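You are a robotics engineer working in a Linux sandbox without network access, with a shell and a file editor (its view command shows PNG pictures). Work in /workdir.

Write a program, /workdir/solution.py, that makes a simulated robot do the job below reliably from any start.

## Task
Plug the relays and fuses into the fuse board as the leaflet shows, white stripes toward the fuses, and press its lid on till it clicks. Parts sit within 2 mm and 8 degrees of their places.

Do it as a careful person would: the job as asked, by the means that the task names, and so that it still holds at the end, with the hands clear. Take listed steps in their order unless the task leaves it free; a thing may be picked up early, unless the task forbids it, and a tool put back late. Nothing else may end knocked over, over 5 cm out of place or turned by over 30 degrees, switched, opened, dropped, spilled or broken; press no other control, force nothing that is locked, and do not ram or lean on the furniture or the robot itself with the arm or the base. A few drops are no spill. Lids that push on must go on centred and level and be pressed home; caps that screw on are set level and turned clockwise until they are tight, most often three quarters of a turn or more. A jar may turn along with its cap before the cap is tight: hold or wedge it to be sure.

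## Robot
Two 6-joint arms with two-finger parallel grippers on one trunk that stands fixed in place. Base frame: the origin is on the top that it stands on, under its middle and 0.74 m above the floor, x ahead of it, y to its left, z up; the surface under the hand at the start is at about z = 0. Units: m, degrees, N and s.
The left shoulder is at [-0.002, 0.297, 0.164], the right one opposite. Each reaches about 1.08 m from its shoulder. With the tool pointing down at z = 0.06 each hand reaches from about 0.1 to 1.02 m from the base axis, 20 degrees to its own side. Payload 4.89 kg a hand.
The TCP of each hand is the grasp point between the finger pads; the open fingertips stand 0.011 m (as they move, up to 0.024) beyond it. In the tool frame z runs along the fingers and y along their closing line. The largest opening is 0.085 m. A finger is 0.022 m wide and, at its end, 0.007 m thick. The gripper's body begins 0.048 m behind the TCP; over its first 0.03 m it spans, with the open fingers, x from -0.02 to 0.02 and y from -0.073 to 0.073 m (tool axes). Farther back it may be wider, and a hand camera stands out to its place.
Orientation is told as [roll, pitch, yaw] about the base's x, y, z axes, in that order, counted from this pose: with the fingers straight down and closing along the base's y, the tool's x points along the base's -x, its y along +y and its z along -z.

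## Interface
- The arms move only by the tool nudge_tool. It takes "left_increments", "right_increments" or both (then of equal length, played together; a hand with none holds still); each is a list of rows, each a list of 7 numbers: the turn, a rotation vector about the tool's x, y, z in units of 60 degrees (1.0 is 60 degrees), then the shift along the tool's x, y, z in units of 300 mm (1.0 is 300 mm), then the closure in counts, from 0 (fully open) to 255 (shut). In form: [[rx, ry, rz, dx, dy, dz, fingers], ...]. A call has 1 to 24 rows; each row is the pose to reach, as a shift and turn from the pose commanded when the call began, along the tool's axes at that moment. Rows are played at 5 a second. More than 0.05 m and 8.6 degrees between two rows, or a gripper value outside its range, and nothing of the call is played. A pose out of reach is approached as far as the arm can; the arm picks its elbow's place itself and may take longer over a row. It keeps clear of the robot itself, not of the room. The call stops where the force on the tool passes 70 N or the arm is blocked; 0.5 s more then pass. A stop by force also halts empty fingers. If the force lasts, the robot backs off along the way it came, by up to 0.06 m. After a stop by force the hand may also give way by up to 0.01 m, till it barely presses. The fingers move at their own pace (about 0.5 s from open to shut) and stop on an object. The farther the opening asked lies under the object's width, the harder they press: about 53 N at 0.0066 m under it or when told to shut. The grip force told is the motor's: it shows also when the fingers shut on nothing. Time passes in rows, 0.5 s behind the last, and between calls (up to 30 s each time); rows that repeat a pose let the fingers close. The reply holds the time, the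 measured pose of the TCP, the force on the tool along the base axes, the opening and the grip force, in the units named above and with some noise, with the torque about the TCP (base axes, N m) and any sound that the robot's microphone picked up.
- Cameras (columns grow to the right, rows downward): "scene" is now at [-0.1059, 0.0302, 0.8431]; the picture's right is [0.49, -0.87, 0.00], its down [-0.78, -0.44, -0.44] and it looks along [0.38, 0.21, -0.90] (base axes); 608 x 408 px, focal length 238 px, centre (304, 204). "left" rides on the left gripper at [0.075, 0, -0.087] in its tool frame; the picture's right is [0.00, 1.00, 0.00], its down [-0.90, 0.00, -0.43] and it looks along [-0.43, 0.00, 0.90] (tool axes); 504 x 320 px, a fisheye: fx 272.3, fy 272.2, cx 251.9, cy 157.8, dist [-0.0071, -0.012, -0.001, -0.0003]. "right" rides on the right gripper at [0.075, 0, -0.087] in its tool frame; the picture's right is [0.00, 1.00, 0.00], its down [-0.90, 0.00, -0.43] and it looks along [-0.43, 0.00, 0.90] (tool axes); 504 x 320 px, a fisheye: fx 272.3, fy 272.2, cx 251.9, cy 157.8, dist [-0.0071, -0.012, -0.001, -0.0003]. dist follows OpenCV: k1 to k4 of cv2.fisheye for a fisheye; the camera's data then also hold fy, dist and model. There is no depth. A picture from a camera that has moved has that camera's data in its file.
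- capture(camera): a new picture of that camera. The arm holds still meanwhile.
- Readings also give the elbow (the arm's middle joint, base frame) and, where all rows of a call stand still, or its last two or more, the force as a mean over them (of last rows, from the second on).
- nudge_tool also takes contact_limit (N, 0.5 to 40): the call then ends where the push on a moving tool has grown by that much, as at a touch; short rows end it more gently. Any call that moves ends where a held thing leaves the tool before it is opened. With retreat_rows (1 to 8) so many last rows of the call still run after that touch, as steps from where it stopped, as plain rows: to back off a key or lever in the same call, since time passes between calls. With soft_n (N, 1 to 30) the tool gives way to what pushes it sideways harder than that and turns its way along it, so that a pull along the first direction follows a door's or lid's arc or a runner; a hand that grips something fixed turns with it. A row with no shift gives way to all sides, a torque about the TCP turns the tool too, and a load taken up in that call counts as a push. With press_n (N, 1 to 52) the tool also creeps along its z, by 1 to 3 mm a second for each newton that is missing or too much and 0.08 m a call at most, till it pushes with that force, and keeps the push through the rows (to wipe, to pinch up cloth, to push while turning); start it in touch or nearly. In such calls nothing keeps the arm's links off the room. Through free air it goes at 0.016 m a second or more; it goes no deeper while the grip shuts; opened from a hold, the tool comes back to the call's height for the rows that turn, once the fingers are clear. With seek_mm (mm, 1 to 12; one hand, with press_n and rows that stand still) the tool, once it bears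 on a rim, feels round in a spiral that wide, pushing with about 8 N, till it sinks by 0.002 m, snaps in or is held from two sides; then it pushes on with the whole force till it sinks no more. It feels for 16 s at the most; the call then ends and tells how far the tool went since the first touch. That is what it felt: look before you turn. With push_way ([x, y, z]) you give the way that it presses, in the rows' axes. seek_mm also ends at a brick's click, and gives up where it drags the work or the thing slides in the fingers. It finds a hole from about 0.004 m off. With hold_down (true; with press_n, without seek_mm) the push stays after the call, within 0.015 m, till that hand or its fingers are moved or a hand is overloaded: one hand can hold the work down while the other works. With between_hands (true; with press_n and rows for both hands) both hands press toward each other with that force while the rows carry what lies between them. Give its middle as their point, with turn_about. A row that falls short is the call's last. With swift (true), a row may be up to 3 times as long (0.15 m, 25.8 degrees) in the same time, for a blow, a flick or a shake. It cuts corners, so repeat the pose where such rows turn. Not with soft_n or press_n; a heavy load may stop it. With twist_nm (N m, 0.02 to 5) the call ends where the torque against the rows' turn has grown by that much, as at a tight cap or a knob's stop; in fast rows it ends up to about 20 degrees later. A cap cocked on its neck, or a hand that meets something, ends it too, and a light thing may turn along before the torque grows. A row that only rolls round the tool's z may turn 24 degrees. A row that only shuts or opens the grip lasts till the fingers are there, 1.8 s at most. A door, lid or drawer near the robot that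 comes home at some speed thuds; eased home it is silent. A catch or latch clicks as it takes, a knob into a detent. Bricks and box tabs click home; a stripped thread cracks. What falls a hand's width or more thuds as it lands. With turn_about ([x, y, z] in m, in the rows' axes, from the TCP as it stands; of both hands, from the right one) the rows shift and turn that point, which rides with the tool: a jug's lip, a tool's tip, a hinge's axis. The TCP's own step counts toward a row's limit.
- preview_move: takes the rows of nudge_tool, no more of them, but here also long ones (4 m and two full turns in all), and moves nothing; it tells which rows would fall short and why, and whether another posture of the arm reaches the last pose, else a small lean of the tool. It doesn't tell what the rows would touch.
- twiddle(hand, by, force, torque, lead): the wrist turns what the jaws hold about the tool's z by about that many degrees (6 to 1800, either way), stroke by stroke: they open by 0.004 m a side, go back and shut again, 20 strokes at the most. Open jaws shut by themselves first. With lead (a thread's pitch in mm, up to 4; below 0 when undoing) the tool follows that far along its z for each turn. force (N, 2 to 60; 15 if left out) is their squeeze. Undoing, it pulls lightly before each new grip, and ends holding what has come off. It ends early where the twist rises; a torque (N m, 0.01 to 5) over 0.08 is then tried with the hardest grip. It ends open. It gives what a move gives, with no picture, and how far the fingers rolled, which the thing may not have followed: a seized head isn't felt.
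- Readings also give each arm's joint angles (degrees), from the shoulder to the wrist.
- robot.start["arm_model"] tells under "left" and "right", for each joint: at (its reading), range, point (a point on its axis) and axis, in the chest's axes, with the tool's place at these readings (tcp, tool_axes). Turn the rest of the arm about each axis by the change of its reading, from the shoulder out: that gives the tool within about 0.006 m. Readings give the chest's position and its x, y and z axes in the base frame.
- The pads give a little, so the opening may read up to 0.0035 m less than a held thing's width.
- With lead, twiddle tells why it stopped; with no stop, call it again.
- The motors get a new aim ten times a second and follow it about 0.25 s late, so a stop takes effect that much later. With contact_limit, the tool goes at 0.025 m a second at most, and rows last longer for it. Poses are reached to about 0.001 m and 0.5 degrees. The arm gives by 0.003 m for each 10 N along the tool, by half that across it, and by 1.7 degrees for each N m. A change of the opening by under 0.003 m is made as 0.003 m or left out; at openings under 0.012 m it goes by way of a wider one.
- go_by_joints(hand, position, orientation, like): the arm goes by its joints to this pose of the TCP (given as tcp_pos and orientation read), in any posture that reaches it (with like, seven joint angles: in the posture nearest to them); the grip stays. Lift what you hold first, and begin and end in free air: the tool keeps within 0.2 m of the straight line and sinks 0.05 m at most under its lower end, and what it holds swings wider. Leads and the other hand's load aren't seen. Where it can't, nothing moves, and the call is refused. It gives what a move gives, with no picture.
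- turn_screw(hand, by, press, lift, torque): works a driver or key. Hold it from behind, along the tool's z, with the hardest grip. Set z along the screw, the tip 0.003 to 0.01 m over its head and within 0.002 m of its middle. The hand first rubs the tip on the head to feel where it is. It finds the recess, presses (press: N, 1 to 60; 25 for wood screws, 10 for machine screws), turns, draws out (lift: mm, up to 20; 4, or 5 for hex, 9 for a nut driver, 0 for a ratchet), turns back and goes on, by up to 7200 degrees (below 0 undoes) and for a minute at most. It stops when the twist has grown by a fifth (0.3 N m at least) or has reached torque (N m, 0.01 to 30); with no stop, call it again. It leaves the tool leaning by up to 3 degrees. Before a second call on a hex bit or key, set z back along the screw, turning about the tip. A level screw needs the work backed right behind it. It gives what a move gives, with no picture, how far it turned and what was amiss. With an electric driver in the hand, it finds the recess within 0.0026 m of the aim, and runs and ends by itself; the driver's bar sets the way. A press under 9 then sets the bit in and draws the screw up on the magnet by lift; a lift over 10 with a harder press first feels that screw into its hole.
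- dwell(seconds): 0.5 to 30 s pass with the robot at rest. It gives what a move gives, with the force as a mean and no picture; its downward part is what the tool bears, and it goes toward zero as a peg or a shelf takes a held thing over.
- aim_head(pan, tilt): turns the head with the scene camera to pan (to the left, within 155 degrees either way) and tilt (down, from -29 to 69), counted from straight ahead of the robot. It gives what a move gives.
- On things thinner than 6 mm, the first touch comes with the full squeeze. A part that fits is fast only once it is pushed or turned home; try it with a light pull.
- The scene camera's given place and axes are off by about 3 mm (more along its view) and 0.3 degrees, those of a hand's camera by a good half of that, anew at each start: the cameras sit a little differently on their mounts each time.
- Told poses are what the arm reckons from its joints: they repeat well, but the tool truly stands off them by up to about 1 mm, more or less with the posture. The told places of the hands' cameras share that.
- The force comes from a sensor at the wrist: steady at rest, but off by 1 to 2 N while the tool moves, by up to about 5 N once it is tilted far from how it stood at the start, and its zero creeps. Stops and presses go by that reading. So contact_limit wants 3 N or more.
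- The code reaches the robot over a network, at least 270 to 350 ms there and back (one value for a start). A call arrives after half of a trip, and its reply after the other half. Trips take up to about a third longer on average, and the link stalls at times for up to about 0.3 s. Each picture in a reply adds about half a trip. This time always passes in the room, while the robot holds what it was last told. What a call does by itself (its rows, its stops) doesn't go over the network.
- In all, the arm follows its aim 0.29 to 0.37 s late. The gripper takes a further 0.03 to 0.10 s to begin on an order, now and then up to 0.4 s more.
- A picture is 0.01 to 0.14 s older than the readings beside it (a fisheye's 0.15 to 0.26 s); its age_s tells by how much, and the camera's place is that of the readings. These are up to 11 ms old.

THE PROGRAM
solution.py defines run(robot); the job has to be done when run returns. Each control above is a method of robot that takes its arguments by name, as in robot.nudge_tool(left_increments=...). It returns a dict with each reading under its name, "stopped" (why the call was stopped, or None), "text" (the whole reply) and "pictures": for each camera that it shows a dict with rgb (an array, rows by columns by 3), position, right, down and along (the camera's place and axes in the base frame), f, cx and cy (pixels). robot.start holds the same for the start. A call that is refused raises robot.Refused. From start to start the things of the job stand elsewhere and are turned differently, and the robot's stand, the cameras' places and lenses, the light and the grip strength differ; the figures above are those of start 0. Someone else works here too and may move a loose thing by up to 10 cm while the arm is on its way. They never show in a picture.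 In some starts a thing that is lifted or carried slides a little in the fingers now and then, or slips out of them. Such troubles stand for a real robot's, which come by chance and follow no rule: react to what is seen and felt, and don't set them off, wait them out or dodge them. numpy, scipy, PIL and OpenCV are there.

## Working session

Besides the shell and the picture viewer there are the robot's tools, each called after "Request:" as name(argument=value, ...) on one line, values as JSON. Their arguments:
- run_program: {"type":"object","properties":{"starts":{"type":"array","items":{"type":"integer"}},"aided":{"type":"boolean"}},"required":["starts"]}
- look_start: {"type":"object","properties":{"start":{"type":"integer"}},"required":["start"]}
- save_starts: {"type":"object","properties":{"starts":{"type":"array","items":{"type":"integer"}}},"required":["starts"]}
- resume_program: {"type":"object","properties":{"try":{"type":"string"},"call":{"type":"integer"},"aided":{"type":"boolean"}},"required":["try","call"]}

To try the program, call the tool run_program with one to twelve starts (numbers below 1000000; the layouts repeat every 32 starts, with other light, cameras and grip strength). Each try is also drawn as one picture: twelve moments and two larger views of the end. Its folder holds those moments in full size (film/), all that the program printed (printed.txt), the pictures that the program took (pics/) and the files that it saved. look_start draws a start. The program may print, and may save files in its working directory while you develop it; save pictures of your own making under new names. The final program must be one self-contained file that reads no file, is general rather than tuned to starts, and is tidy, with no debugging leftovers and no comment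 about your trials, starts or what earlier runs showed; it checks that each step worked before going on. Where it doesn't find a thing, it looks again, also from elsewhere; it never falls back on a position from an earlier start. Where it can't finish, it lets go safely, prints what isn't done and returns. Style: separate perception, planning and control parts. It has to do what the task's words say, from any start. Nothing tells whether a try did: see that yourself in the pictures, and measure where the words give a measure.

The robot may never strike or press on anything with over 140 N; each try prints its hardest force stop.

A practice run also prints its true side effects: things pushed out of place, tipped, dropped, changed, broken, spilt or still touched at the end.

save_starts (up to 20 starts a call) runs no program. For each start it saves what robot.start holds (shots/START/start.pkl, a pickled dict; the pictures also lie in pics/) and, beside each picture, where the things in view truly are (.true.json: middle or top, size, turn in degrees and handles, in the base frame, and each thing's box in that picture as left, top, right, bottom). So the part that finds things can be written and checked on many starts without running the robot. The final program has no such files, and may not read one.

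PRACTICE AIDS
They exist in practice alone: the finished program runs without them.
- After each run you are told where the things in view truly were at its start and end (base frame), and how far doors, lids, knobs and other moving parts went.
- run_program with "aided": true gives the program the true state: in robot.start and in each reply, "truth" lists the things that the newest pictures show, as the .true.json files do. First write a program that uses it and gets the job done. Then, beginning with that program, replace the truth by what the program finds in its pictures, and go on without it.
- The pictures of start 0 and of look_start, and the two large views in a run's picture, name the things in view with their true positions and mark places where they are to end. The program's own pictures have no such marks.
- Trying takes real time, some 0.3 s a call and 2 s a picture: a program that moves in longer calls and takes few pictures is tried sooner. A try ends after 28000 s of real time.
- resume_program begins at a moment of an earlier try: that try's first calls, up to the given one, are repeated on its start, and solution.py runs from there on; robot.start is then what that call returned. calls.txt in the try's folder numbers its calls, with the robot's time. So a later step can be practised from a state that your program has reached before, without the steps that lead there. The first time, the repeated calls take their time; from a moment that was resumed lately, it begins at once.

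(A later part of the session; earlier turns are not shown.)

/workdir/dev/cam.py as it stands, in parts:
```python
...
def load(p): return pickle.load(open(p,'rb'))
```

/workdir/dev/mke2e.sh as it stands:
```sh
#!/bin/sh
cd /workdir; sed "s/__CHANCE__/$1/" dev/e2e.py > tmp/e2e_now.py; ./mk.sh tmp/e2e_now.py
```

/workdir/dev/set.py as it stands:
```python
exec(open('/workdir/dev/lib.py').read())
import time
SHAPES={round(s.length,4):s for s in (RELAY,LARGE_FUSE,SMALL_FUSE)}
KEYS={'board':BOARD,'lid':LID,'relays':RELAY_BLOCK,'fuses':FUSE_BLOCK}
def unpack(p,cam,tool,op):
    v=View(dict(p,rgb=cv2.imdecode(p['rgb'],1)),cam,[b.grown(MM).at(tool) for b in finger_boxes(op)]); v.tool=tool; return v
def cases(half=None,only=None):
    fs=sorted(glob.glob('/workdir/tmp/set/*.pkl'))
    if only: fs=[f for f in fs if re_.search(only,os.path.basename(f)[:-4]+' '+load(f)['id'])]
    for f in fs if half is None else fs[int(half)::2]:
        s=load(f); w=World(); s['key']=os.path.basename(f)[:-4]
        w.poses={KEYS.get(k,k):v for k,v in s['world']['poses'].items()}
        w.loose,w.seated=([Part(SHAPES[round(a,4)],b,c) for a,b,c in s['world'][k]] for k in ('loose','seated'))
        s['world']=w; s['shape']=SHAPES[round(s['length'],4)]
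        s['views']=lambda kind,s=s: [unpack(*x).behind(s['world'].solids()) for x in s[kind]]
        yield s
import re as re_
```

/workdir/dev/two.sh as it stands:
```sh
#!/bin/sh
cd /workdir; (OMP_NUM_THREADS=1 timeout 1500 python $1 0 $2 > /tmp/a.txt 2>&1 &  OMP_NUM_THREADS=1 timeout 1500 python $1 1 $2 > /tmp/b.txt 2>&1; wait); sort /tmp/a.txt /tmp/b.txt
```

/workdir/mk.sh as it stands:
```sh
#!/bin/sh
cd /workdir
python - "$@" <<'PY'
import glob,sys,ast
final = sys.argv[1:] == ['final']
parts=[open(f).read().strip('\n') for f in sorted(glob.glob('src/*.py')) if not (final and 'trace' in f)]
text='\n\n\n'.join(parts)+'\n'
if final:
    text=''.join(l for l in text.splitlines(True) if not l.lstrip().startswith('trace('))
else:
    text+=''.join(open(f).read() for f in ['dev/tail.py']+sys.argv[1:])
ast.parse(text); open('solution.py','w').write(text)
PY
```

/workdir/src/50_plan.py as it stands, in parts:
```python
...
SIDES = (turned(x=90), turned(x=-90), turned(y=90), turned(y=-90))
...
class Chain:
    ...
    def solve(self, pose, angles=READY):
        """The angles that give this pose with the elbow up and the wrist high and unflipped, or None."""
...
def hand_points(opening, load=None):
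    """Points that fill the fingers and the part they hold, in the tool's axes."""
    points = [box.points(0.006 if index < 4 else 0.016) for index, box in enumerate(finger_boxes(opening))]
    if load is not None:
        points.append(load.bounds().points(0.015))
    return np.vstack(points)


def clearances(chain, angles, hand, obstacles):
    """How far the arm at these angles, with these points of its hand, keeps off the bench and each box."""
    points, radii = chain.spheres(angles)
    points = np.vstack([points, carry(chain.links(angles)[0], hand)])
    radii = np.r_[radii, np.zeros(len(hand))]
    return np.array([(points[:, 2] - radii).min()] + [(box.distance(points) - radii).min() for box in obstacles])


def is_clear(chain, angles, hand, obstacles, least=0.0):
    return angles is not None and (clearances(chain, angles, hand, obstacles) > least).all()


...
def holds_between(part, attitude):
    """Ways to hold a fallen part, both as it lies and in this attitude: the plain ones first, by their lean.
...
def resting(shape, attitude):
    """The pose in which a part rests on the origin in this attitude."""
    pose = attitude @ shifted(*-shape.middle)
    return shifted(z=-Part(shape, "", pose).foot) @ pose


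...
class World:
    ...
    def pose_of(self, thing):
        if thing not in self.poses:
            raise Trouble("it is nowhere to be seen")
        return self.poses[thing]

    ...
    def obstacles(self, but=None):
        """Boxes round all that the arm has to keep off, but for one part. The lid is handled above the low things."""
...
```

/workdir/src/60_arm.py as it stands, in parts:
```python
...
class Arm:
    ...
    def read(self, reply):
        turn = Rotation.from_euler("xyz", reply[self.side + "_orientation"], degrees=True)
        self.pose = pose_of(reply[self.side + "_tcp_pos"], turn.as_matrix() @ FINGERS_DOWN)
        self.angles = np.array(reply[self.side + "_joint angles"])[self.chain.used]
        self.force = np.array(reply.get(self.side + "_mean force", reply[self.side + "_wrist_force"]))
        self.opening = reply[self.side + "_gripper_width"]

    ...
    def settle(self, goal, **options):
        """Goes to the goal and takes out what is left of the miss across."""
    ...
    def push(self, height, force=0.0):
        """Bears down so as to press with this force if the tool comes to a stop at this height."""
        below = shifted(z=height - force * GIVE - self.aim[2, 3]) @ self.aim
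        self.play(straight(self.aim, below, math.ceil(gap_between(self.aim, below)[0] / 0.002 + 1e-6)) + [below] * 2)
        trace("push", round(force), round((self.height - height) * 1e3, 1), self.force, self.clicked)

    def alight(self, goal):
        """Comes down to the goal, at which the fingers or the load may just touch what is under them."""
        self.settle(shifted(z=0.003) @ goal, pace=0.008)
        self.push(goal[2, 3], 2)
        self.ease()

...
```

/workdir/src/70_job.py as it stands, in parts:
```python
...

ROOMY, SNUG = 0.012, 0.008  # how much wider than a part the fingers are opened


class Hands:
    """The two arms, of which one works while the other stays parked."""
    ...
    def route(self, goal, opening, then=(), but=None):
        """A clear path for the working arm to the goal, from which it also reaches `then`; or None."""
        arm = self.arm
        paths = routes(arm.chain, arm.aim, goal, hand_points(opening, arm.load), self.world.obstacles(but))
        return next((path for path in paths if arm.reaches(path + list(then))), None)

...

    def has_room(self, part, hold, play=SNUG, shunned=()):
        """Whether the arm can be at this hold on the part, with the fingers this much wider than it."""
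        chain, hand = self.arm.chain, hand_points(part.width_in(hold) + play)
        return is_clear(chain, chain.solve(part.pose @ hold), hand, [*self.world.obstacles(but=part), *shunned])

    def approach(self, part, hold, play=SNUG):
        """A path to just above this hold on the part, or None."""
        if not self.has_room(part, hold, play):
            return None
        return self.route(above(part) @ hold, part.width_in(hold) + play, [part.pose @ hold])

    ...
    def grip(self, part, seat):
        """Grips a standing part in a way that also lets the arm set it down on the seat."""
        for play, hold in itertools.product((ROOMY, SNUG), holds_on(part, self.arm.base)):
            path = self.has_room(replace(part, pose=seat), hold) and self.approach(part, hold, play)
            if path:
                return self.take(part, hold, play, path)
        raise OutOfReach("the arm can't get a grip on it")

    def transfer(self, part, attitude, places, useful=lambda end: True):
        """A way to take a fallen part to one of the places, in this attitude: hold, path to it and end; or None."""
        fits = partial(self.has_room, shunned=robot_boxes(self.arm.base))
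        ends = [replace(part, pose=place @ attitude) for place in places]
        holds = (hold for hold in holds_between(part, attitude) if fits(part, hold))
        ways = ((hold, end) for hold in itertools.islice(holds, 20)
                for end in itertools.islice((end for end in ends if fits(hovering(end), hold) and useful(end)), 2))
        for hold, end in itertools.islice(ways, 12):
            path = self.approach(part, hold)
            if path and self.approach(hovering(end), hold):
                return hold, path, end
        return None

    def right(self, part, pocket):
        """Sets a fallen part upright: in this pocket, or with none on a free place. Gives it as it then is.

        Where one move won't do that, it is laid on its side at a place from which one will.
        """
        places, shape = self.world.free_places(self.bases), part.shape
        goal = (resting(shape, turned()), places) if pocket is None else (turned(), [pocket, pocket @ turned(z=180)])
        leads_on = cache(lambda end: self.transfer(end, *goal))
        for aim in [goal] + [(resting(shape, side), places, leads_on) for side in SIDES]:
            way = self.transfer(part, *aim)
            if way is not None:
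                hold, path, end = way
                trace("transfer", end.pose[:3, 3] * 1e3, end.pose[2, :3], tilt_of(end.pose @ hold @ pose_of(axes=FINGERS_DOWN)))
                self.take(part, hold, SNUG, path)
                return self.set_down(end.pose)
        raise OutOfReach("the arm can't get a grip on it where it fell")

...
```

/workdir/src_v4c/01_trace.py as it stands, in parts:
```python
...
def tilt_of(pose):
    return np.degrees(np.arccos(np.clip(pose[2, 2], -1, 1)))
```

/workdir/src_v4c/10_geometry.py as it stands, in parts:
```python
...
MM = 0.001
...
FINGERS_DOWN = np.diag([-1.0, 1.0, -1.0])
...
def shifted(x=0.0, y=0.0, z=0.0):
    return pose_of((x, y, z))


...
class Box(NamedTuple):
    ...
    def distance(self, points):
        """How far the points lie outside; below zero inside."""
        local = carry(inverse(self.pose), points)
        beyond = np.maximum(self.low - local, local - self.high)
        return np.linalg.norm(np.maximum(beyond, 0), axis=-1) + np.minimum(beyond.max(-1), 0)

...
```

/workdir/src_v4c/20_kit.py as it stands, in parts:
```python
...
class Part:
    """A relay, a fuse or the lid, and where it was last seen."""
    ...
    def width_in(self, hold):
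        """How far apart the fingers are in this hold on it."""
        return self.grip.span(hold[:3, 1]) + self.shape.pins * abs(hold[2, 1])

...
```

```bash
cd /workdir; cat > dev/y6.py <<'EOF'
exec(open('/workdir/dev/set.py').read())
F=load('/workdir/tmp/fits_all.pkl')
class Fake:
    def __init__(s,start): s.start=start
for s in cases(sys.argv[1],sys.argv[2]):
    h=Hands(Fake(s['start']),s['world']); part=Part(s['shape'],s['colour'],F[s['key']]); B=s['world'].obstacles()
    print(s['key'],s['id'],part.middle*1e3,'x axis',part.pose[:3,0].round(2),'z',part.pose[:3,2].round(2),'near',[(i,round(b.distance(part.middle)*1e3)) for i,b in enumerate(B) if b.distance(part.middle)<0.04])
    for side in ('left','right'):
        arm=h.arms[side]; out=[]
        for att in SIDES:
            for hold in holds_between(part,resting(part.shape,att)):
                a=arm.chain.solve(part.pose@hold)
                if a is None: continue
                c=clearances(arm.chain,a,hand_points(part.width_in(hold)+SNUG),B); c2=clearances(arm.chain,a,hand_points(part.width_in(hold)+0.003),B)
                out.append((round(c.min()*1e3,1),int(c.argmin())-1,round(c2.min()*1e3,1),'xyz'[np.abs(hold[:3,1]).argmax()],round(tilt_of(part.pose@hold@pose_of(axes=FINGERS_DOWN)))))
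        print(s['key'],'   ',side,len(out),[tuple(map(str,o)) for o in sorted(set(out),reverse=True)[:4]])
EOF
dev/two.sh dev/y6.py '^(37_02|37_05|37_15|38_11|a31|39_02|39_09|39_11)' | tr -d "'"
```

```text
37_02     left 144 [(-0.2, 20, 0.8, x, 0), (-0.7, 20, 0.1, x, 30), (-0.7, 17, 0.3, x, 0), (-0.8, 20, 0.1, x, 15)]
37_02     right 139 [(-0.2, 20, 0.8, x, 0), (-0.7, 20, 0.1, x, 30), (-0.7, 17, 0.4, x, 0), (-0.7, 17, 0.3, x, 0)]
37_02 119:large yellow fuse [184.893 -30.098  44.569] x axis [-0.9   0.43  0.  ] z [-0.43 -0.9   0.  ] near [(4, 5), (5, 13), (6, 38), (17, 30), (19, 38), (20, 22)]
37_05     left 64 [(-0.4, -1, -0.4, z, 17), (-0.5, -1, -0.4, z, 46), (-0.6, 6, -0.4, z, 31), (-0.6, -1, -0.5, z, 61)]
37_05     right 61 [(-1.5, 6, -2.0, z, 6), (-1.8, 6, -2.2, z, 6), (-1.8, 6, -2.4, z, 15), (-1.9, 6, -2.4, z, 15)]
37_05 119:small yellow fuse [ 178.687 -124.453    5.494] x axis [ 0.46 -0.84 -0.27] z [0.88 0.46 0.1 ] near [(4, 32), (5, 28), (6, 5)]
37_15     left 156 [(-0.5, 4, -1.1, x, 11), (-0.6, 4, -1.1, x, 11), (-0.8, 4, -1.3, x, 26), (-0.8, 4, -1.3, x, 11)]
37_15     right 142 [(-0.6, 4, -1.1, x, 11), (-0.8, 4, -1.3, x, 11), (-0.8, 4, -1.3, x, 4), (-0.9, 4, -1.3, x, 34)]
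37_15 121:large yellow fuse [157.589 -48.982  43.178] x axis [ 0.99 -0.11 -0.  ] z [ 0.11  0.99 -0.08] near [(4, 3), (5, 11), (6, 36), (18, 24)]
38_11     left 128 [(1.0, 9, 0.8, x, 0), (0.6, 5, -1.2, x, 0), (0.1, 5, -1.8, x, 30), (0.1, 5, -1.8, x, 15)]
38_11     right 133 [(1.0, 9, 0.8, x, 0), (0.6, 5, -1.2, x, 0), (0.1, 5, -1.8, x, 15), (-1.0, 9, 0.1, x, 15)]
38_11 132:large blue fuse [103.92  -90.993   4.45 ] x axis [ 0.71 -0.7   0.  ] z [ 0.7   0.71 -0.  ] near [(4, 21), (5, 17), (6, 30), (9, 30)]
39_02     left 72 [(-0.1, 3, 0.3, z, 15), (-0.6, 9, -1.1, z, 15), (-1.4, 3, -1.0, z, 0), (-1.5, 9, -1.9, z, 30)]
39_02     right 52 [(-0.1, 3, 0.3, z, 15), (-0.6, 9, -1.1, z, 15), (-1.4, 3, -1.0, z, 0), (-5.8, 3, -5.5, z, 15)]
39_02 136:small blue fuse [ 306.311 -206.45     2.55 ] x axis [ 0.97 -0.23 -0.  ] z [ 0.23  0.97 -0.  ] near [(3, 12), (9, 27)]
39_09     left 143 [(-2.0, 4, -3.9, z, 15), (-7.0, 0, -9.1, z, 30), (-7.1, 0, -8.1, z, 15), (-8.1, 4, -8.6, z, 30)]
39_09     right 124 [(-2.0, 4, -3.9, z, 15), (-7.0, 0, -9.1, z, 30), (-7.1, 0, -8.1, z, 15), (-8.1, 4, -8.6, z, 30)]
39_09 140:large orange fuse [87.966 10.096  4.45 ] x axis [-0.75 -0.66  0.  ] z [ 0.66 -0.75 -0.  ] near [(0, 8), (1, 40), (4, 38), (5, 34)]
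39_11     left 108 [(-1.1, 1, -1.2, x, 45), (-1.8, 1, -2.8, x, 45), (-1.9, 1, -1.1, z, 15), (-2.3, 0, -2.3, x, 30)]
39_11     right 168 [(1.8, 1, 2.3, z, 60), (-1.1, 1, -1.2, x, 45), (-1.2, 1, -0.6, z, 45), (-1.8, 1, -2.8, x, 45)]
39_11 142:black relay [42.053 64.639 14.   ] x axis [ 0.42 -0.91 -0.  ] z [0.91 0.42 0.  ] near [(0, 35), (1, 17)]
a31     left 91 [(-3.8, 0, -4.7, x, 15), (-6.1, 0, -8.1, x, 15), (-6.1, 0, -8.5, x, 30), (-7.1, 4, -6.1, x, 30)]
a31     right 126 [(-3.8, 0, -4.7, x, 15), (-6.1, 0, -8.1, x, 15), (-6.1, 0, -8.5, x, 30), (-7.1, 4, -6.1, x, 30)]
a31 116:large red fuse [84.069  9.654  4.45 ] x axis [ 0.3  -0.95 -0.  ] z [-0.95 -0.3   0.  ] near [(0, 4), (1, 36), (5, 38)]
```

```bash
cd /workdir; python - <<'PY'
def sub(f,a,b,n=1):
    t=open(f).read(); assert t.count(a)==n,(f,a,t.count(a)); open(f,'w').write(t.replace(a,b))
J='src/70_job.py'
sub(J,'''ROOMY, SNUG = 0.012, 0.008  # how much wider than a part the fingers are opened
''','''ROOMY, SNUG = 0.012, 0.008  # how much wider than a part the fingers are opened
BRUSH = 1.5 * MM  # how far they may reach into a neighbour's box where a fallen part leaves no other way
''')
sub(J,'''    def has_room(self, part, hold, play=SNUG, shunned=()):''','''    def has_room(self, part, hold, play=SNUG, shunned=(), leeway=0.0):''')
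sub(J,'''        return is_clear(chain, chain.solve(part.pose @ hold), hand, [*self.world.obstacles(but=part), *shunned])
''','''        obstacles = [*self.world.obstacles(but=part), *shunned]
        return is_clear(chain, chain.solve(part.pose @ hold), hand, obstacles, -leeway)
''')
sub(J,'''        if not self.has_room(part, hold, play):
            return None
        return self.route(''','''        return self.route(''')
sub(J,'''            path = self.has_room(replace(part, pose=seat), hold) and self.approach(part, hold, play)
            if path:
''','''            roomy = self.has_room(replace(part, pose=seat), hold) and self.has_room(part, hold, play)
            path = roomy and self.approach(part, hold, play)
            if path:
''')
sub(J,'''    def transfer(self, part, attitude, places, useful=lambda end: True):''','''    def transfer(self, part, attitude, places, useful=lambda end: True, leeway=0.0):''')
sub(J,'''if fits(part, hold))
''','''if fits(part, hold, leeway=leeway))
''')
sub(J,'''        for aim in [goal] + [(resting(shape, side), places, leads_on) for side in SIDES]:
            way = self.transfer(part, *aim)
''','''        aims = [goal] + [(resting(shape, side), places, leads_on) for side in SIDES]
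        for leeway, aim in itertools.product((0.0, BRUSH), aims):
            way = self.transfer(part, *aim, leeway=leeway)
''')
sub('src/60_arm.py','''        self.settle(shifted(z=0.003) @ goal, pace=0.008)
        self.push(goal[2, 3], 2)''','''        self.settle(shifted(z=0.003) @ goal, pace=0.008, contact_limit=10)
        self.push(goal[2, 3], 2)''')
PY
dev/two.sh dev/w6.py '^(37_02|37_05|37_15|38_11|a31|39_02|39_09|39_11|39_00|37_13)'
```

```text
37_02 119:large yellow fuse [0.188, -0.025, 0.044] 90 ['left NO', 'right NO'] [12] 9 s
37_05 119:small yellow fuse [0.176, -0.127, 0.005] 83 ['[ 235. -267.   21.] up [ 0. -1.  0.] tilt 15', 'pick 6z', '[ 256. -289.   18.] up [0. 0. 1.] tilt 30', 'pick 60x'] [6] 2 s
37_13 121:green relay [0.213, 0.132, 0.023] 157 ['[ 340. -267.   14.] up [1. 0. 0.] tilt 45', 'pick 23y', '[ 102. -219.   29.] up [0. 0. 1.] tilt 60', 'pick 30y'] [6] 2 s
37_15 121:large yellow fuse [0.157, -0.055, 0.044] 90 ['[ 121. -192.   18.] up [0. 0. 1.] tilt 60', 'pick 34x'] [2] 1 s
38_11 132:large blue fuse [0.099, -0.095, 0.004] 90 ['left NO', 'right NO'] [16] 42 s
39_00 135:green relay [0.171, 0.03, 0.054] 90 ['[ 270. -293.   14.] up [ 0. -1.  0.] tilt 0', 'pick 0z', '[ 270. -280.   11.] up [0. 0. 1.] tilt 45', 'pick 45x'] [6] 1 s
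39_02 136:small blue fuse [0.306, -0.21, 0.003] 90 ['[  54. -210.    3.] up [ 0. -1.  0.] tilt 0', 'pick 0z', '[ 261. -237.   18.] up [0. 0. 1.] tilt 30', 'pick 60x'] [6] 2 s
39_09 140:large orange fuse [0.084, 0.015, 0.004] 90 ['left NO', 'right NO'] [0] 5 s
39_11 142:black relay [0.037, 0.062, 0.014] 90 ['[ 261. -271.   14.] up [ 0. -1.  0.] tilt 60', 'pick 60z', '[ 270. -280.   11.] up [0. 0. 1.] tilt 60', 'pick 30x'] [6] 3 s
a31 116:large red fuse [0.09, 0.011, 0.004] 90 ['left NO', 'right NO'] [0] 4 s
```

```bash
cd /workdir; rm -rf src_v4d; cp -r src src_v4d; dev/mke2e.sh "1, 1"; wc -l solution.py
```

```text
1971 solution.py
```

Request:
run_program(starts=[147,148,149,150,151,152,153,154,155,156,157,158], aided=true)

```text
start 147: the program ran to its end; ended at 1495 s after 1329 calls; force stops 0; side effects: none; picture: runs/041_start147/film.png
truly, at the start (base frame, m): large blue fuse middle [0.027, -0.258, 0.022], turned -90.0 degrees; large yellow fuse middle [0.087, -0.219, 0.022], turned -90.0 degrees; large red fuse middle [0.027, -0.182, 0.022], turned -90.0 degrees; large green fuse middle [0.087, -0.295, 0.022], turned -90.0 degrees; large orange fuse middle [0.027, -0.22, 0.022], turned -90.0 degrees; small yellow fuse middle [0.087, -0.257, 0.021], turned -90.0 degrees; small red fuse middle [0.027, -0.296, 0.021], turned -90.0 degrees; small blue fuse middle [0.087, -0.181, 0.021], turned -90.0 degrees; black relay middle [0.049, 0.214, 0.026], turned -73.0 degrees; grey relay middle [0.089, 0.289, 0.026], turned -73.0 degrees; green relay middle [0.031, 0.271, 0.026], turned -73.0 degrees; black relay middle [0.106, 0.231, 0.026], turned -73.0 degrees; clear lid middle [0.222, 0.215, 0.032], turned -94.0 degrees;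 fuse board leaflet middle [0.427, 0.074, 0.133], turned -90.0 degrees; fuse block middle [0.057, -0.238, 0.009], turned -90.0 degrees
truly, at the end (base frame, m): large blue fuse middle [0.157, 0.072, 0.044], turned -90.0 degrees; large yellow fuse middle [0.157, 0.049, 0.045], turned -90.0 degrees; large red fuse middle [0.157, 0.026, 0.044], turned -90.0 degrees; large green fuse middle [0.157, 0.003, 0.044], turned -90.0 degrees; large orange fuse middle [0.157, -0.02, 0.044], turned -90.0 degrees; small yellow fuse middle [0.087, -0.257, 0.021], turned -90.0 degrees; small red fuse middle [0.104, -0.19, 0.021], turned -17.0 degrees; small blue fuse middle [0.157, -0.079, 0.043], turned -90.0 degrees; black relay middle [0.207, 0.066, 0.048], turned -90.0 degrees; grey relay middle [0.207, 0.022, 0.048], turned -90.0 degrees; green relay middle [0.207, -0.022, 0.048], turned -90.0 degrees; black relay middle [0.207, -0.066, 0.048], turned -90.0 degrees; clear lid middle [0.225, 0.215, 0.032], turned -92.0 degrees
t.name}", self.fill, socket) for socket in sockets]
               ~~~~~~~~~~~~^^^^^^^^^^^^^^^^^^^^^^^^^^^^^^^^^^^^^^^^^
  File "solution.py", line 1874, in attempt
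    step(*arguments)
    ~~~~^^^^^^^^^^^^
  File "solution.py", line 1966, in fill
    raise SystemError('enough')
SystemError: enough

start 148: the program ran to its end; ended at 766 s after 443 calls; force stops 0; side effects: none; picture: runs/041_start148/film.png
truly, at the start (base frame, m): large blue fuse middle [0.121, -0.253, 0.022], turned -109.0 degrees; large yellow fuse middle [0.19, -0.237, 0.022], turned -109.0 degrees; large red fuse middle [0.146, -0.181, 0.022], turned -109.0 degrees; large green fuse middle [0.165, -0.309, 0.022], turned -109.0 degrees; large orange fuse middle [0.133, -0.217, 0.022], turned -109.0 degrees; small yellow fuse middle [0.177, -0.273, 0.021], turned -109.0 degrees; small red fuse middle [0.108, -0.289, 0.021], turned -109.0 degrees; small blue fuse middle [0.202, -0.201, 0.021], turned -109.0 degrees; black relay middle [0.006, 0.165, 0.026], turned -107.0 degrees; grey relay middle [0.081, 0.204, 0.026], turned -107.0 degrees; green relay middle [0.024, 0.222, 0.026], turned -107.0 degrees; black relay middle [0.064, 0.147, 0.026], turned -107.0 degrees; clear lid middle [0.225, 0.263, 0.032], turned -88.0 degrees; fuse board leaflet middle [0.408, -0.093, 0.133], turned -87.0 degrees; fuse block middle [0.155, -0.245, 0.009], turned -109.0 degrees
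truly, at the end (base frame, m): large blue fuse middle [0.157, 0.072, 0.044], turned -90.0 degrees; large yellow fuse middle [0.157, 0.049, 0.044], turned -90.0 degrees; large red fuse middle [0.157, 0.026, 0.045], turned -90.0 degrees; large green fuse middle [0.157, 0.003, 0.045], turned 90.0 degrees; large orange fuse middle [0.157, -0.02, 0.044], turned -90.0 degrees; small yellow fuse middle [0.157, -0.041, 0.043], turned -90.0 degrees; small red fuse middle [0.157, -0.06, 0.043], turned -90.0 degrees; small blue fuse middle [0.157, -0.079, 0.043], turned -90.0 degrees; black relay middle [0.207, 0.066, 0.048], turned -90.0 degrees; grey relay middle [0.207, 0.022, 0.048], turned -90.0 degrees; green relay middle [0.207, -0.022, 0.048], turned -90.0 degrees; black relay middle [0.207, -0.066, 0.048], turned -90.0 degrees; clear lid middle [0.18, 0.0, 0.064], turned -90.0 degrees

start 149: the program ran to its end; ended at 1041 s after 594 calls; force stops 0; side effects: none; picture: runs/041_start149/film.png
truly, at the start (base frame, m): large blue fuse middle [0.127, -0.253, 0.022], turned -81.0 degrees; large yellow fuse middle [0.18, -0.207, 0.022], turned -81.0 degrees; large red fuse middle [0.115, -0.178, 0.022], turned -81.0 degrees; large green fuse middle [0.192, -0.282, 0.022], turned -81.0 degrees; large orange fuse middle [0.121, -0.215, 0.022], turned -81.0 degrees; small yellow fuse middle [0.186, -0.244, 0.021], turned -81.0 degrees; small red fuse middle [0.132, -0.291, 0.021], turned -81.0 degrees; small blue fuse middle [0.175, -0.169, 0.021], turned -81.0 degrees; black relay middle [0.009, 0.105, 0.026], turned -92.0 degrees; grey relay middle [0.071, 0.163, 0.026], turned -92.0 degrees; green relay middle [0.011, 0.165, 0.026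], turned -92.0 degrees; black relay middle [0.069, 0.103, 0.026], turned -92.0 degrees; clear lid middle [0.219, 0.238, 0.032], turned -81.0 degrees; fuse board leaflet middle [0.431, 0.133, 0.133], turned -94.0 degrees; fuse block middle [0.153, -0.23, 0.009], turned -81.0 degrees
truly, at the end (base frame, m): large blue fuse middle [0.157, 0.072, 0.045], turned -90.0 degrees; large yellow fuse middle [0.157, 0.049, 0.044], turned -90.0 degrees; large red fuse middle [0.157, 0.026, 0.045], turned -90.0 degrees; large green fuse middle [0.157, 0.003, 0.044], turned -90.0 degrees; large orange fuse middle [0.157, -0.02, 0.044], turned -90.0 degrees; small yellow fuse middle [0.157, -0.041, 0.043], turned -90.0 degrees; small red fuse middle [0.157, -0.06, 0.043], turned -90.0 degrees; small blue fuse middle [0.157, -0.079, 0.043], turned -90.0 degrees; black relay middle [0.207, 0.066, 0.048], turned -90.0 degrees; grey relay middle [0.207, 0.022, 0.048], turned -90.0 degrees; green relay middle [0.207, -0.022, 0.048], turned -90.0 degrees; black relay middle [0.207, -0.066, 0.048], turned -90.0 degrees; clear lid middle [0.18, 0.0, 0.064], turned -90.0 degrees

start 150: the program ran to its end; ended at 1748 s after 802 calls; force stops 0; side effects: fb fuse on the floor; picture: runs/041_start150/film.png
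truly, at the start (base frame, m): large blue fuse middle [0.045, -0.232, 0.022], turned -64.0 degrees; large yellow fuse middle [0.082, -0.172, 0.022], turned -64.0 degrees; large red fuse middle [0.011, -0.164, 0.022], turned -64.0 degrees; large green fuse middle [0.116, -0.24, 0.022], turned -64.0 degrees; large orange fuse middle [0.028, -0.198, 0.022], turned -64.0 degrees; black relay middle [0.06, 0.096, 0.026], turned -89.0 degrees; grey relay middle [0.119, 0.157, 0.026], turned -89.0 degrees; green relay middle [0.059, 0.156, 0.026], turned -89.0 degrees; black relay middle [0.12, 0.097, 0.026], turned -89.0 degrees; clear lid middle [0.259, 0.241, 0.032], turned -90.0 degrees; fuse board leaflet middle [0.415, -0.154, 0.133], turned -111.0 degrees
truly, at the end (base frame, m): large blue fuse middle [0.157, 0.022, 0.045], turned -90.0 degrees; large yellow fuse middle [0.157, -0.001, 0.044], turned -90.0 degrees; large green fuse middle [0.157, -0.047, 0.045], turned -90.0 degrees; large orange fuse middle [0.157, -0.07, 0.044], turned -90.0 degrees; black relay middle [0.207, -0.116, 0.048], turned -90.0 degrees; grey relay middle [0.207, -0.028, 0.048], turned -90.0 degrees; green relay middle [0.207, -0.072, 0.048], turned -90.0 degrees; black relay middle [0.12, 0.098, 0.026], turned -88.0 degrees; clear lid middle [0.259, 0.241, 0.032], turned -90.0 degrees; relay block middle [0.09, 0.128, 0.009], turned -88.0 degrees; fuse block middle [0.064, -0.202, 0.009], turned -64.0 degrees; fuse board leaflet middle [0.415, -0.154, 0.133], turned -111.0 degrees
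Not done: the START relay (it is nowhere to be seen).
Not done: the large 50 A fuse (it is nowhere to be seen).
t.name}", self.fill, socket) for socket in sockets]
               ~~~~~~~~~~~~^^^^^^^^^^^^^^^^^^^^^^^^^^^^^^^^^^^^^^^^^
  File "solution.py", line 1874, in attempt
    step(*arguments)
    ~~~~^^^^^^^^^^^^
  File "solution.py", line 1966, in fill
    raise SystemError('enough')
SystemError: enough

start 151: the program ran to its end; ended at 1244 s after 669 calls; force stops 0; side effects: none; picture: runs/041_start151/film.png
truly, at the start (base frame, m): large blue fuse middle [0.193, -0.281, 0.022], turned -96.0 degrees; large yellow fuse middle [0.256, -0.25, 0.022], turned -96.0 degrees; large red fuse middle [0.201, -0.206, 0.022], turned -96.0 degrees; large green fuse middle [0.248, -0.326, 0.022], turned -96.0 degrees; large orange fuse middle [0.197, -0.244, 0.022], turned -96.0 degrees; small yellow fuse middle [0.252, -0.288, 0.021], turned -96.0 degrees; small red fuse middle [0.189, -0.319, 0.021], turned -96.0 degrees; small blue fuse middle [0.26, -0.212, 0.021], turned -96.0 degrees; black relay middle [0.015, 0.208, 0.026], turned -102.0 degrees; grey relay middle [0.087, 0.254, 0.026], turned -102.0 degrees; green relay middle [0.028, 0.267, 0.026], turned -102.0 degrees; black relay middle [0.074, 0.195, 0.026], turned -102.0 degrees; clear lid middle [0.25, 0.287, 0.032], turned -76.0 degrees; fuse board leaflet middle [0.466, -0.034, 0.133], turned -97.0 degrees; fuse block middle [0.224, -0.266, 0.009], turned -96.0 degrees
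truly, at the end (base frame, m): large blue fuse middle [0.157, 0.072, 0.044], turned -90.0 degrees; large yellow fuse middle [0.157, 0.049, 0.045], turned -90.0 degrees; large red fuse middle [0.157, 0.026, 0.045], turned -90.0 degrees; large green fuse middle [0.157, 0.003, 0.045], turned -90.0 degrees; large orange fuse middle [0.157, -0.02, 0.045], turned -90.0 degrees; small yellow fuse middle [0.157, -0.041, 0.043], turned -90.0 degrees; small red fuse middle [0.157, -0.06, 0.043], turned -90.0 degrees; small blue fuse middle [0.157, -0.079, 0.043], turned -90.0 degrees; black relay middle [0.207, -0.066, 0.048], turned -90.0 degrees; grey relay middle [0.207, 0.022, 0.048], turned -90.0 degrees; green relay middle [0.207, -0.022, 0.048], turned -90.0 degrees; black relay middle [0.207, 0.066, 0.048], turned -90.0 degrees; clear lid middle [0.18, 0.0, 0.064], turned -90.0 degrees

start 152: the program ran to its end; ended at 1355 s after 704 calls; force stops 0; side effects: none; picture: runs/041_start152/film.png
truly, at the start (base frame, m): large blue fuse middle [0.159, -0.276, 0.022], turned -66.0 degrees; large yellow fuse middle [0.198, -0.216, 0.022], turned -66.0 degrees; large red fuse middle [0.127, -0.206, 0.022], turned -66.0 degrees; large green fuse middle [0.229, -0.286, 0.022], turned -66.0 degrees; large orange fuse middle [0.143, -0.241, 0.022], turned -66.0 degrees; small yellow fuse middle [0.213, -0.251, 0.021], turned -66.0 degrees; small red fuse middle [0.174, -0.31, 0.021], turned -66.0 degrees; small blue fuse middle [0.182, -0.182, 0.021], turned -66.0 degrees; black relay middle [0.015, 0.097, 0.026], turned -92.0 degrees; grey relay middle [0.077, 0.155, 0.026], turned -92.0 degrees; green relay middle [0.017, 0.157, 0.026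], turned -92.0 degrees; black relay middle [0.075, 0.095, 0.026], turned -92.0 degrees; clear lid middle [0.238, 0.275, 0.032], turned -92.0 degrees; fuse board leaflet middle [0.504, 0.08, 0.133], turned -86.0 degrees; fuse block middle [0.178, -0.246, 0.009], turned -66.0 degrees
truly, at the end (base frame, m): large blue fuse middle [0.157, 0.072, 0.045], turned -90.0 degrees; large yellow fuse middle [0.157, 0.049, 0.045], turned -90.0 degrees; large red fuse middle [0.157, 0.026, 0.045], turned -90.0 degrees; large green fuse middle [0.157, 0.003, 0.045], turned -90.0 degrees; large orange fuse middle [0.157, -0.02, 0.044], turned 90.0 degrees; small yellow fuse middle [0.157, -0.041, 0.043], turned -90.0 degrees; small red fuse middle [0.157, -0.06, 0.043], turned -90.0 degrees; small blue fuse middle [0.157, -0.079, 0.043], turned -90.0 degrees; black relay middle [0.207, 0.066, 0.048], turned -90.0 degrees; grey relay middle [0.207, 0.022, 0.048], turned -90.0 degrees; green relay middle [0.207, -0.022, 0.048], turned -90.0 degrees; black relay middle [0.207, -0.066, 0.048], turned -90.0 degrees; clear lid middle [0.18, 0.0, 0.064], turned -90.0 degrees

start 153: the program ran to its end; ended at 1090 s after 691 calls; force stops 0; side effects: none; picture: runs/041_start153/film.png
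truly, at the start (base frame, m): large blue fuse middle [0.08, -0.25, 0.022], turned -67.0 degrees; large yellow fuse middle [0.121, -0.191, 0.022], turned -67.0 degrees; large red fuse middle [0.051, -0.179, 0.022], turned -67.0 degrees; large green fuse middle [0.15, -0.262, 0.022], turned -67.0 degrees; large orange fuse middle [0.066, -0.214, 0.022], turned -67.0 degrees; small yellow fuse middle [0.136, -0.227, 0.021], turned -67.0 degrees; small red fuse middle [0.095, -0.285, 0.021], turned -67.0 degrees; small blue fuse middle [0.107, -0.156, 0.021], turned -67.0 degrees; black relay middle [0.024, 0.235, 0.026], turned -109.0 degrees; grey relay middle [0.1, 0.273, 0.026], turned -109.0 degrees; black relay middle [0.081, 0.216, 0.026], turned -109.0 degrees; clear lid middle [0.249, 0.236, 0.032], turned -93.0 degrees; fuse board leaflet middle [0.443, 0.098, 0.133], turned -86.0 degrees
truly, at the end (base frame, m): large blue fuse middle [0.157, 0.072, 0.044], turned -90.0 degrees; large yellow fuse middle [0.157, 0.049, 0.044], turned -90.0 degrees; large red fuse middle [0.157, 0.026, 0.044], turned -90.0 degrees; large green fuse middle [0.157, 0.003, 0.044], turned -90.0 degrees; large orange fuse middle [0.157, -0.02, 0.045], turned -90.0 degrees; small yellow fuse middle [0.157, -0.041, 0.043], turned -90.0 degrees; small red fuse middle [0.157, -0.06, 0.043], turned -90.0 degrees; small blue fuse middle [0.157, -0.079, 0.043], turned -90.0 degrees; black relay middle [0.207, 0.066, 0.048], turned -90.0 degrees; grey relay middle [0.207, 0.022, 0.048], turned -90.0 degrees; green relay middle [0.207, -0.022, 0.048], turned -90.0 degrees; black relay middle [0.207, -0.066, 0.048], turned -90.0 degrees; clear lid middle [0.18, 0.0, 0.064], turned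 -90.0 degrees

start 154: the program ran to its end; ended at 1266 s after 856 calls; force stops 0; side effects: none; picture: runs/041_start154/film.png
truly, at the start (base frame, m): large blue fuse middle [0.181, -0.265, 0.022], turned -70.0 degrees; large yellow fuse middle [0.224, -0.209, 0.022], turned -70.0 degrees; large red fuse middle [0.154, -0.194, 0.022], turned -70.0 degrees; large green fuse middle [0.25, -0.28, 0.022], turned -70.0 degrees; large orange fuse middle [0.167, -0.23, 0.022], turned -70.0 degrees; small yellow fuse middle [0.237, -0.245, 0.021], turned -70.0 degrees; small red fuse middle [0.194, -0.301, 0.021], turned -70.0 degrees; small blue fuse middle [0.21, -0.173, 0.021], turned -70.0 degrees; black relay middle [0.008, 0.098, 0.026], turned -99.0 degrees; grey relay middle [0.077, 0.148, 0.026], turned -99.0 degrees; green relay middle [0.018, 0.157, 0.026], turned -99.0 degrees; black relay middle [0.068, 0.089, 0.026], turned -99.0 degrees; clear lid middle [0.29, 0.287, 0.032], turned -73.0 degrees; fuse board leaflet middle [0.401, -0.073, 0.133], turned -91.0 degrees; fuse block middle [0.202, -0.237, 0.009], turned -70.0 degrees
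truly, at the end (base frame, m): large blue fuse middle [0.157, 0.072, 0.044], turned -90.0 degrees; large yellow fuse middle [0.157, 0.049, 0.044], turned -90.0 degrees; large red fuse middle [0.157, 0.026, 0.045], turned -90.0 degrees; large green fuse middle [0.157, 0.003, 0.044], turned -90.0 degrees; large orange fuse middle [0.157, -0.02, 0.045], turned -90.0 degrees; small yellow fuse middle [0.237, -0.244, 0.021], turned -69.0 degrees; small red fuse middle [0.082, -0.336, 0.01], turned -80.0 degrees; small blue fuse middle [0.157, -0.079, 0.043], turned -90.0 degrees; black relay middle [0.207, 0.066, 0.048], turned -90.0 degrees; grey relay middle [0.207, 0.022, 0.048], turned -90.0 degrees; green relay middle [0.207, -0.022, 0.048], turned -90.0 degrees; black relay middle [0.207, -0.066, 0.048], turned -90.0 degrees; clear lid middle [0.29, 0.287, 0.032], turned -73.0 degrees
t.name}", self.fill, socket) for socket in sockets]
               ~~~~~~~~~~~~^^^^^^^^^^^^^^^^^^^^^^^^^^^^^^^^^^^^^^^^^
  File "solution.py", line 1874, in attempt
    step(*arguments)
    ~~~~^^^^^^^^^^^^
  File "solution.py", line 1966, in fill
    raise SystemError('enough')
SystemError: enough

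start 155: the program ran to its end; ended at 1390 s after 949 calls; force stops 0; side effects: none; picture: runs/041_start155/film.png
truly, at the start (base frame, m): large blue fuse middle [0.099, -0.256, 0.022], turned -98.0 degrees; large yellow fuse middle [0.164, -0.227, 0.022], turned -98.0 degrees; large red fuse middle [0.11, -0.181, 0.022], turned -98.0 degrees; large green fuse middle [0.152, -0.302, 0.022], turned -98.0 degrees; large orange fuse middle [0.104, -0.218, 0.022], turned -98.0 degrees; small yellow fuse middle [0.158, -0.265, 0.021], turned -98.0 degrees; small red fuse middle [0.093, -0.293, 0.021], turned -98.0 degrees; small blue fuse middle [0.169, -0.189, 0.021], turned -98.0 degrees; black relay middle [0.07, 0.112, 0.026], turned -57.0 degrees; grey relay middle [0.088, 0.195, 0.026], turned -57.0 degrees; green relay middle [0.038, 0.163, 0.026], turned -57.0 degrees; black relay middle [0.12, 0.145, 0.026], turned -57.0 degrees; clear lid middle [0.233, 0.234, 0.032], turned -89.0 degrees; fuse board leaflet middle [0.434, 0.13, 0.133], turned -97.0 degrees; fuse block middle [0.131, -0.241, 0.009], turned -98.0 degrees
truly, at the end (base frame, m): large blue fuse middle [0.157, 0.072, 0.045], turned -90.0 degrees; large yellow fuse middle [0.157, 0.049, 0.045], turned -90.0 degrees; large red fuse middle [0.157, 0.026, 0.045], turned -90.0 degrees; large green fuse middle [0.157, 0.003, 0.044], turned -90.0 degrees; large orange fuse middle [0.157, -0.02, 0.044], turned -90.0 degrees; small yellow fuse middle [0.152, -0.289, 0.021], turned -100.0 degrees; small red fuse middle [0.086, -0.315, 0.021], turned -100.0 degrees; black relay middle [0.207, 0.066, 0.048], turned -90.0 degrees; grey relay middle [0.207, 0.022,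 0.048], turned -90.0 degrees; green relay middle [0.207, -0.022, 0.048], turned -90.0 degrees; black relay middle [0.207, -0.066, 0.048], turned -90.0 degrees; clear lid middle [0.233, 0.234, 0.032], turned -89.0 degrees
t.name}", self.fill, socket) for socket in sockets]
               ~~~~~~~~~~~~^^^^^^^^^^^^^^^^^^^^^^^^^^^^^^^^^^^^^^^^^
  File "solution.py", line 1874, in attempt
    step(*arguments)
    ~~~~^^^^^^^^^^^^
  File "solution.py", line 1966, in fill
    raise SystemError('enough')
SystemError: enough

start 156: the program ran to its end; ended at 1210 s after 638 calls; force stops 0; side effects: none; picture: runs/041_start156/film.png
truly, at the start (base frame, m): large blue fuse middle [0.2, -0.292, 0.022], turned -67.0 degrees; large yellow fuse middle [0.24, -0.233, 0.022], turned -67.0 degrees; large red fuse middle [0.17, -0.222, 0.022], turned -67.0 degrees; large green fuse middle [0.27, -0.303, 0.022], turned -67.0 degrees; large orange fuse middle [0.185, -0.257, 0.022], turned -67.0 degrees; small yellow fuse middle [0.255, -0.268, 0.021], turned -67.0 degrees; small red fuse middle [0.215, -0.327, 0.021], turned -67.0 degrees; small blue fuse middle [0.225, -0.198, 0.021], turned -67.0 degrees; black relay middle [0.066, 0.152, 0.026], turned -78.0 degrees; grey relay middle [0.112, 0.224, 0.026], turned -78.0 degrees; green relay middle [0.053, 0.211, 0.026], turned -78.0 degrees; black relay middle [0.124, 0.165, 0.026], turned -78.0 degrees; clear lid middle [0.234, 0.249, 0.032], turned -89.0 degrees; fuse board leaflet middle [0.46, -0.033, 0.133], turned -104.0 degrees; fuse block middle [0.22, -0.263, 0.009], turned -67.0 degrees
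truly, at the end (base frame, m): large blue fuse middle [0.157, 0.072, 0.044], turned -90.0 degrees; large yellow fuse middle [0.157, 0.049, 0.045], turned -90.0 degrees; large red fuse middle [0.157, 0.026, 0.045], turned -90.0 degrees; large green fuse middle [0.157, 0.003, 0.044], turned -90.0 degrees; large orange fuse middle [0.157, -0.02, 0.045], turned -90.0 degrees; small yellow fuse middle [0.157, -0.041, 0.043], turned -90.0 degrees; small red fuse middle [0.157, -0.06, 0.043], turned -90.0 degrees; small blue fuse middle [0.157, -0.079, 0.043], turned -90.0 degrees; black relay middle [0.207, 0.066, 0.048], turned -90.0 degrees; grey relay middle [0.207, 0.022, 0.048], turned -90.0 degrees; green relay middle [0.207, -0.022, 0.048], turned -90.0 degrees; black relay middle [0.207, -0.066, 0.048], turned -90.0 degrees; clear lid middle [0.18, 0.0, 0.064], turned -90.0 degrees

start 157: the program ran to its end; ended at 1615 s after 803 calls; force stops 0; side effects: none; picture: runs/041_start157/film.png
truly, at the start (base frame, m): large blue fuse middle [0.018, -0.199, 0.022], turned -77.0 degrees; large yellow fuse middle [0.068, -0.148, 0.022], turned -77.0 degrees; large red fuse middle [0.001, -0.124, 0.022], turned -77.0 degrees; large green fuse middle [0.085, -0.222, 0.022], turned -77.0 degrees; large orange fuse middle [0.009, -0.162, 0.022], turned -77.0 degrees; small yellow fuse middle [0.076, -0.185, 0.021], turned -77.0 degrees; small blue fuse middle [0.059, -0.111, 0.021], turned -77.0 degrees; black relay middle [0.077, 0.11, 0.026], turned -53.0 degrees; grey relay middle [0.089, 0.194, 0.026], turned -53.0 degrees; green relay middle [0.041, 0.159, 0.026], turned -53.0 degrees; black relay middle [0.125, 0.146, 0.026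], turned -53.0 degrees; clear lid middle [0.242, 0.294, 0.032], turned -86.0 degrees; fuse board leaflet middle [0.442, 0.012, 0.133], turned -86.0 degrees
truly, at the end (base frame, m): large blue fuse middle [0.157, 0.072, 0.044], turned -90.0 degrees; large yellow fuse middle [0.157, 0.049, 0.045], turned -90.0 degrees; large red fuse middle [0.157, 0.026, 0.045], turned -90.0 degrees; large green fuse middle [0.157, 0.003, 0.045], turned -90.0 degrees; large orange fuse middle [0.157, -0.02, 0.044], turned -90.0 degrees; small red fuse middle [0.157, -0.06, 0.043], turned -90.0 degrees; small blue fuse middle [0.157, -0.079, 0.043], turned -90.0 degrees; black relay middle [0.207, 0.066, 0.048], turned -90.0 degrees; grey relay middle [0.207, 0.022, 0.048], turned -90.0 degrees; green relay middle [0.072, -0.048, 0.019], turned -26.0 degrees; black relay middle [0.207, -0.066, 0.048], turned -90.0 degrees; clear lid middle [0.242, 0.294, 0.032], turned -86.0 degrees; fuse block middle [0.042, -0.174, 0.009], turned -77.0 degrees; relay block middle [0.083, 0.152, 0.009], turned -53.0 degrees; fuse board leaflet middle [0.442, 0.012, 0.133], turned -86.0 degrees
Not done: the PUMP relay (the arm can't get a grip on it where it fell).
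t.name}", self.fill, socket) for socket in sockets]
               ~~~~~~~~~~~~^^^^^^^^^^^^^^^^^^^^^^^^^^^^^^^^^^^^^^^^^
  File "solution.py", line 1874, in attempt
    step(*arguments)
    ~~~~^^^^^^^^^^^^
  File "solution.py", line 1966, in fill
    raise SystemError('enough')
SystemError: enough

start 158: the program ran to its end; ended at 1297 s after 754 calls; force stops 0; side effects: none; picture: runs/041_start158/film.png
truly, at the start (base frame, m): large blue fuse middle [0.165, -0.298, 0.022], turned -97.0 degrees; large yellow fuse middle [0.229, -0.267, 0.022], turned -97.0 degrees; large red fuse middle [0.174, -0.222, 0.022], turned -97.0 degrees; large green fuse middle [0.22, -0.342, 0.022], turned -97.0 degrees; large orange fuse middle [0.169, -0.26, 0.022], turned -97.0 degrees; small yellow fuse middle [0.224, -0.305, 0.021], turned -97.0 degrees; small red fuse middle [0.16, -0.335, 0.021], turned -97.0 degrees; small blue fuse middle [0.233, -0.229, 0.021], turned -97.0 degrees; black relay middle [0.045, 0.241, 0.026], turned -123.0 degrees; grey relay middle [0.128, 0.259, 0.026], turned -123.0 degrees; green relay middle [0.078, 0.292, 0.026], turned -123.0 degrees; black relay middle [0.095, 0.209, 0.026], turned -123.0 degrees; clear lid middle [0.304, 0.241, 0.032], turned -63.0 degrees; fuse board leaflet middle [0.444, -0.112, 0.133], turned -76.0 degrees; fuse block middle [0.197, -0.282, 0.009], turned -97.0 degrees
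truly, at the end (base frame, m): large blue fuse middle [0.157, 0.072, 0.044], turned -90.0 degrees; large yellow fuse middle [0.157, 0.049, 0.044], turned -90.0 degrees; large red fuse middle [0.157, 0.026, 0.044], turned -90.0 degrees; large orange fuse middle [0.157, -0.02, 0.044], turned -90.0 degrees; small yellow fuse middle [0.223, -0.305, 0.027], turned -97.0 degrees; black relay middle [0.207, -0.066, 0.048], turned -90.0 degrees; grey relay middle [0.207, 0.022, 0.048], turned -90.0 degrees; green relay middle [0.207, -0.022, 0.048], turned -90.0 degrees; black relay middle [0.207, 0.066, 0.048], turned -90.0 degrees; clear lid middle [0.304, 0.241, 0.032], turned -63.0 degrees
Not done: the small 20 A fuse (it does not click home).
Not done: the lid (parts are missing under it).
```

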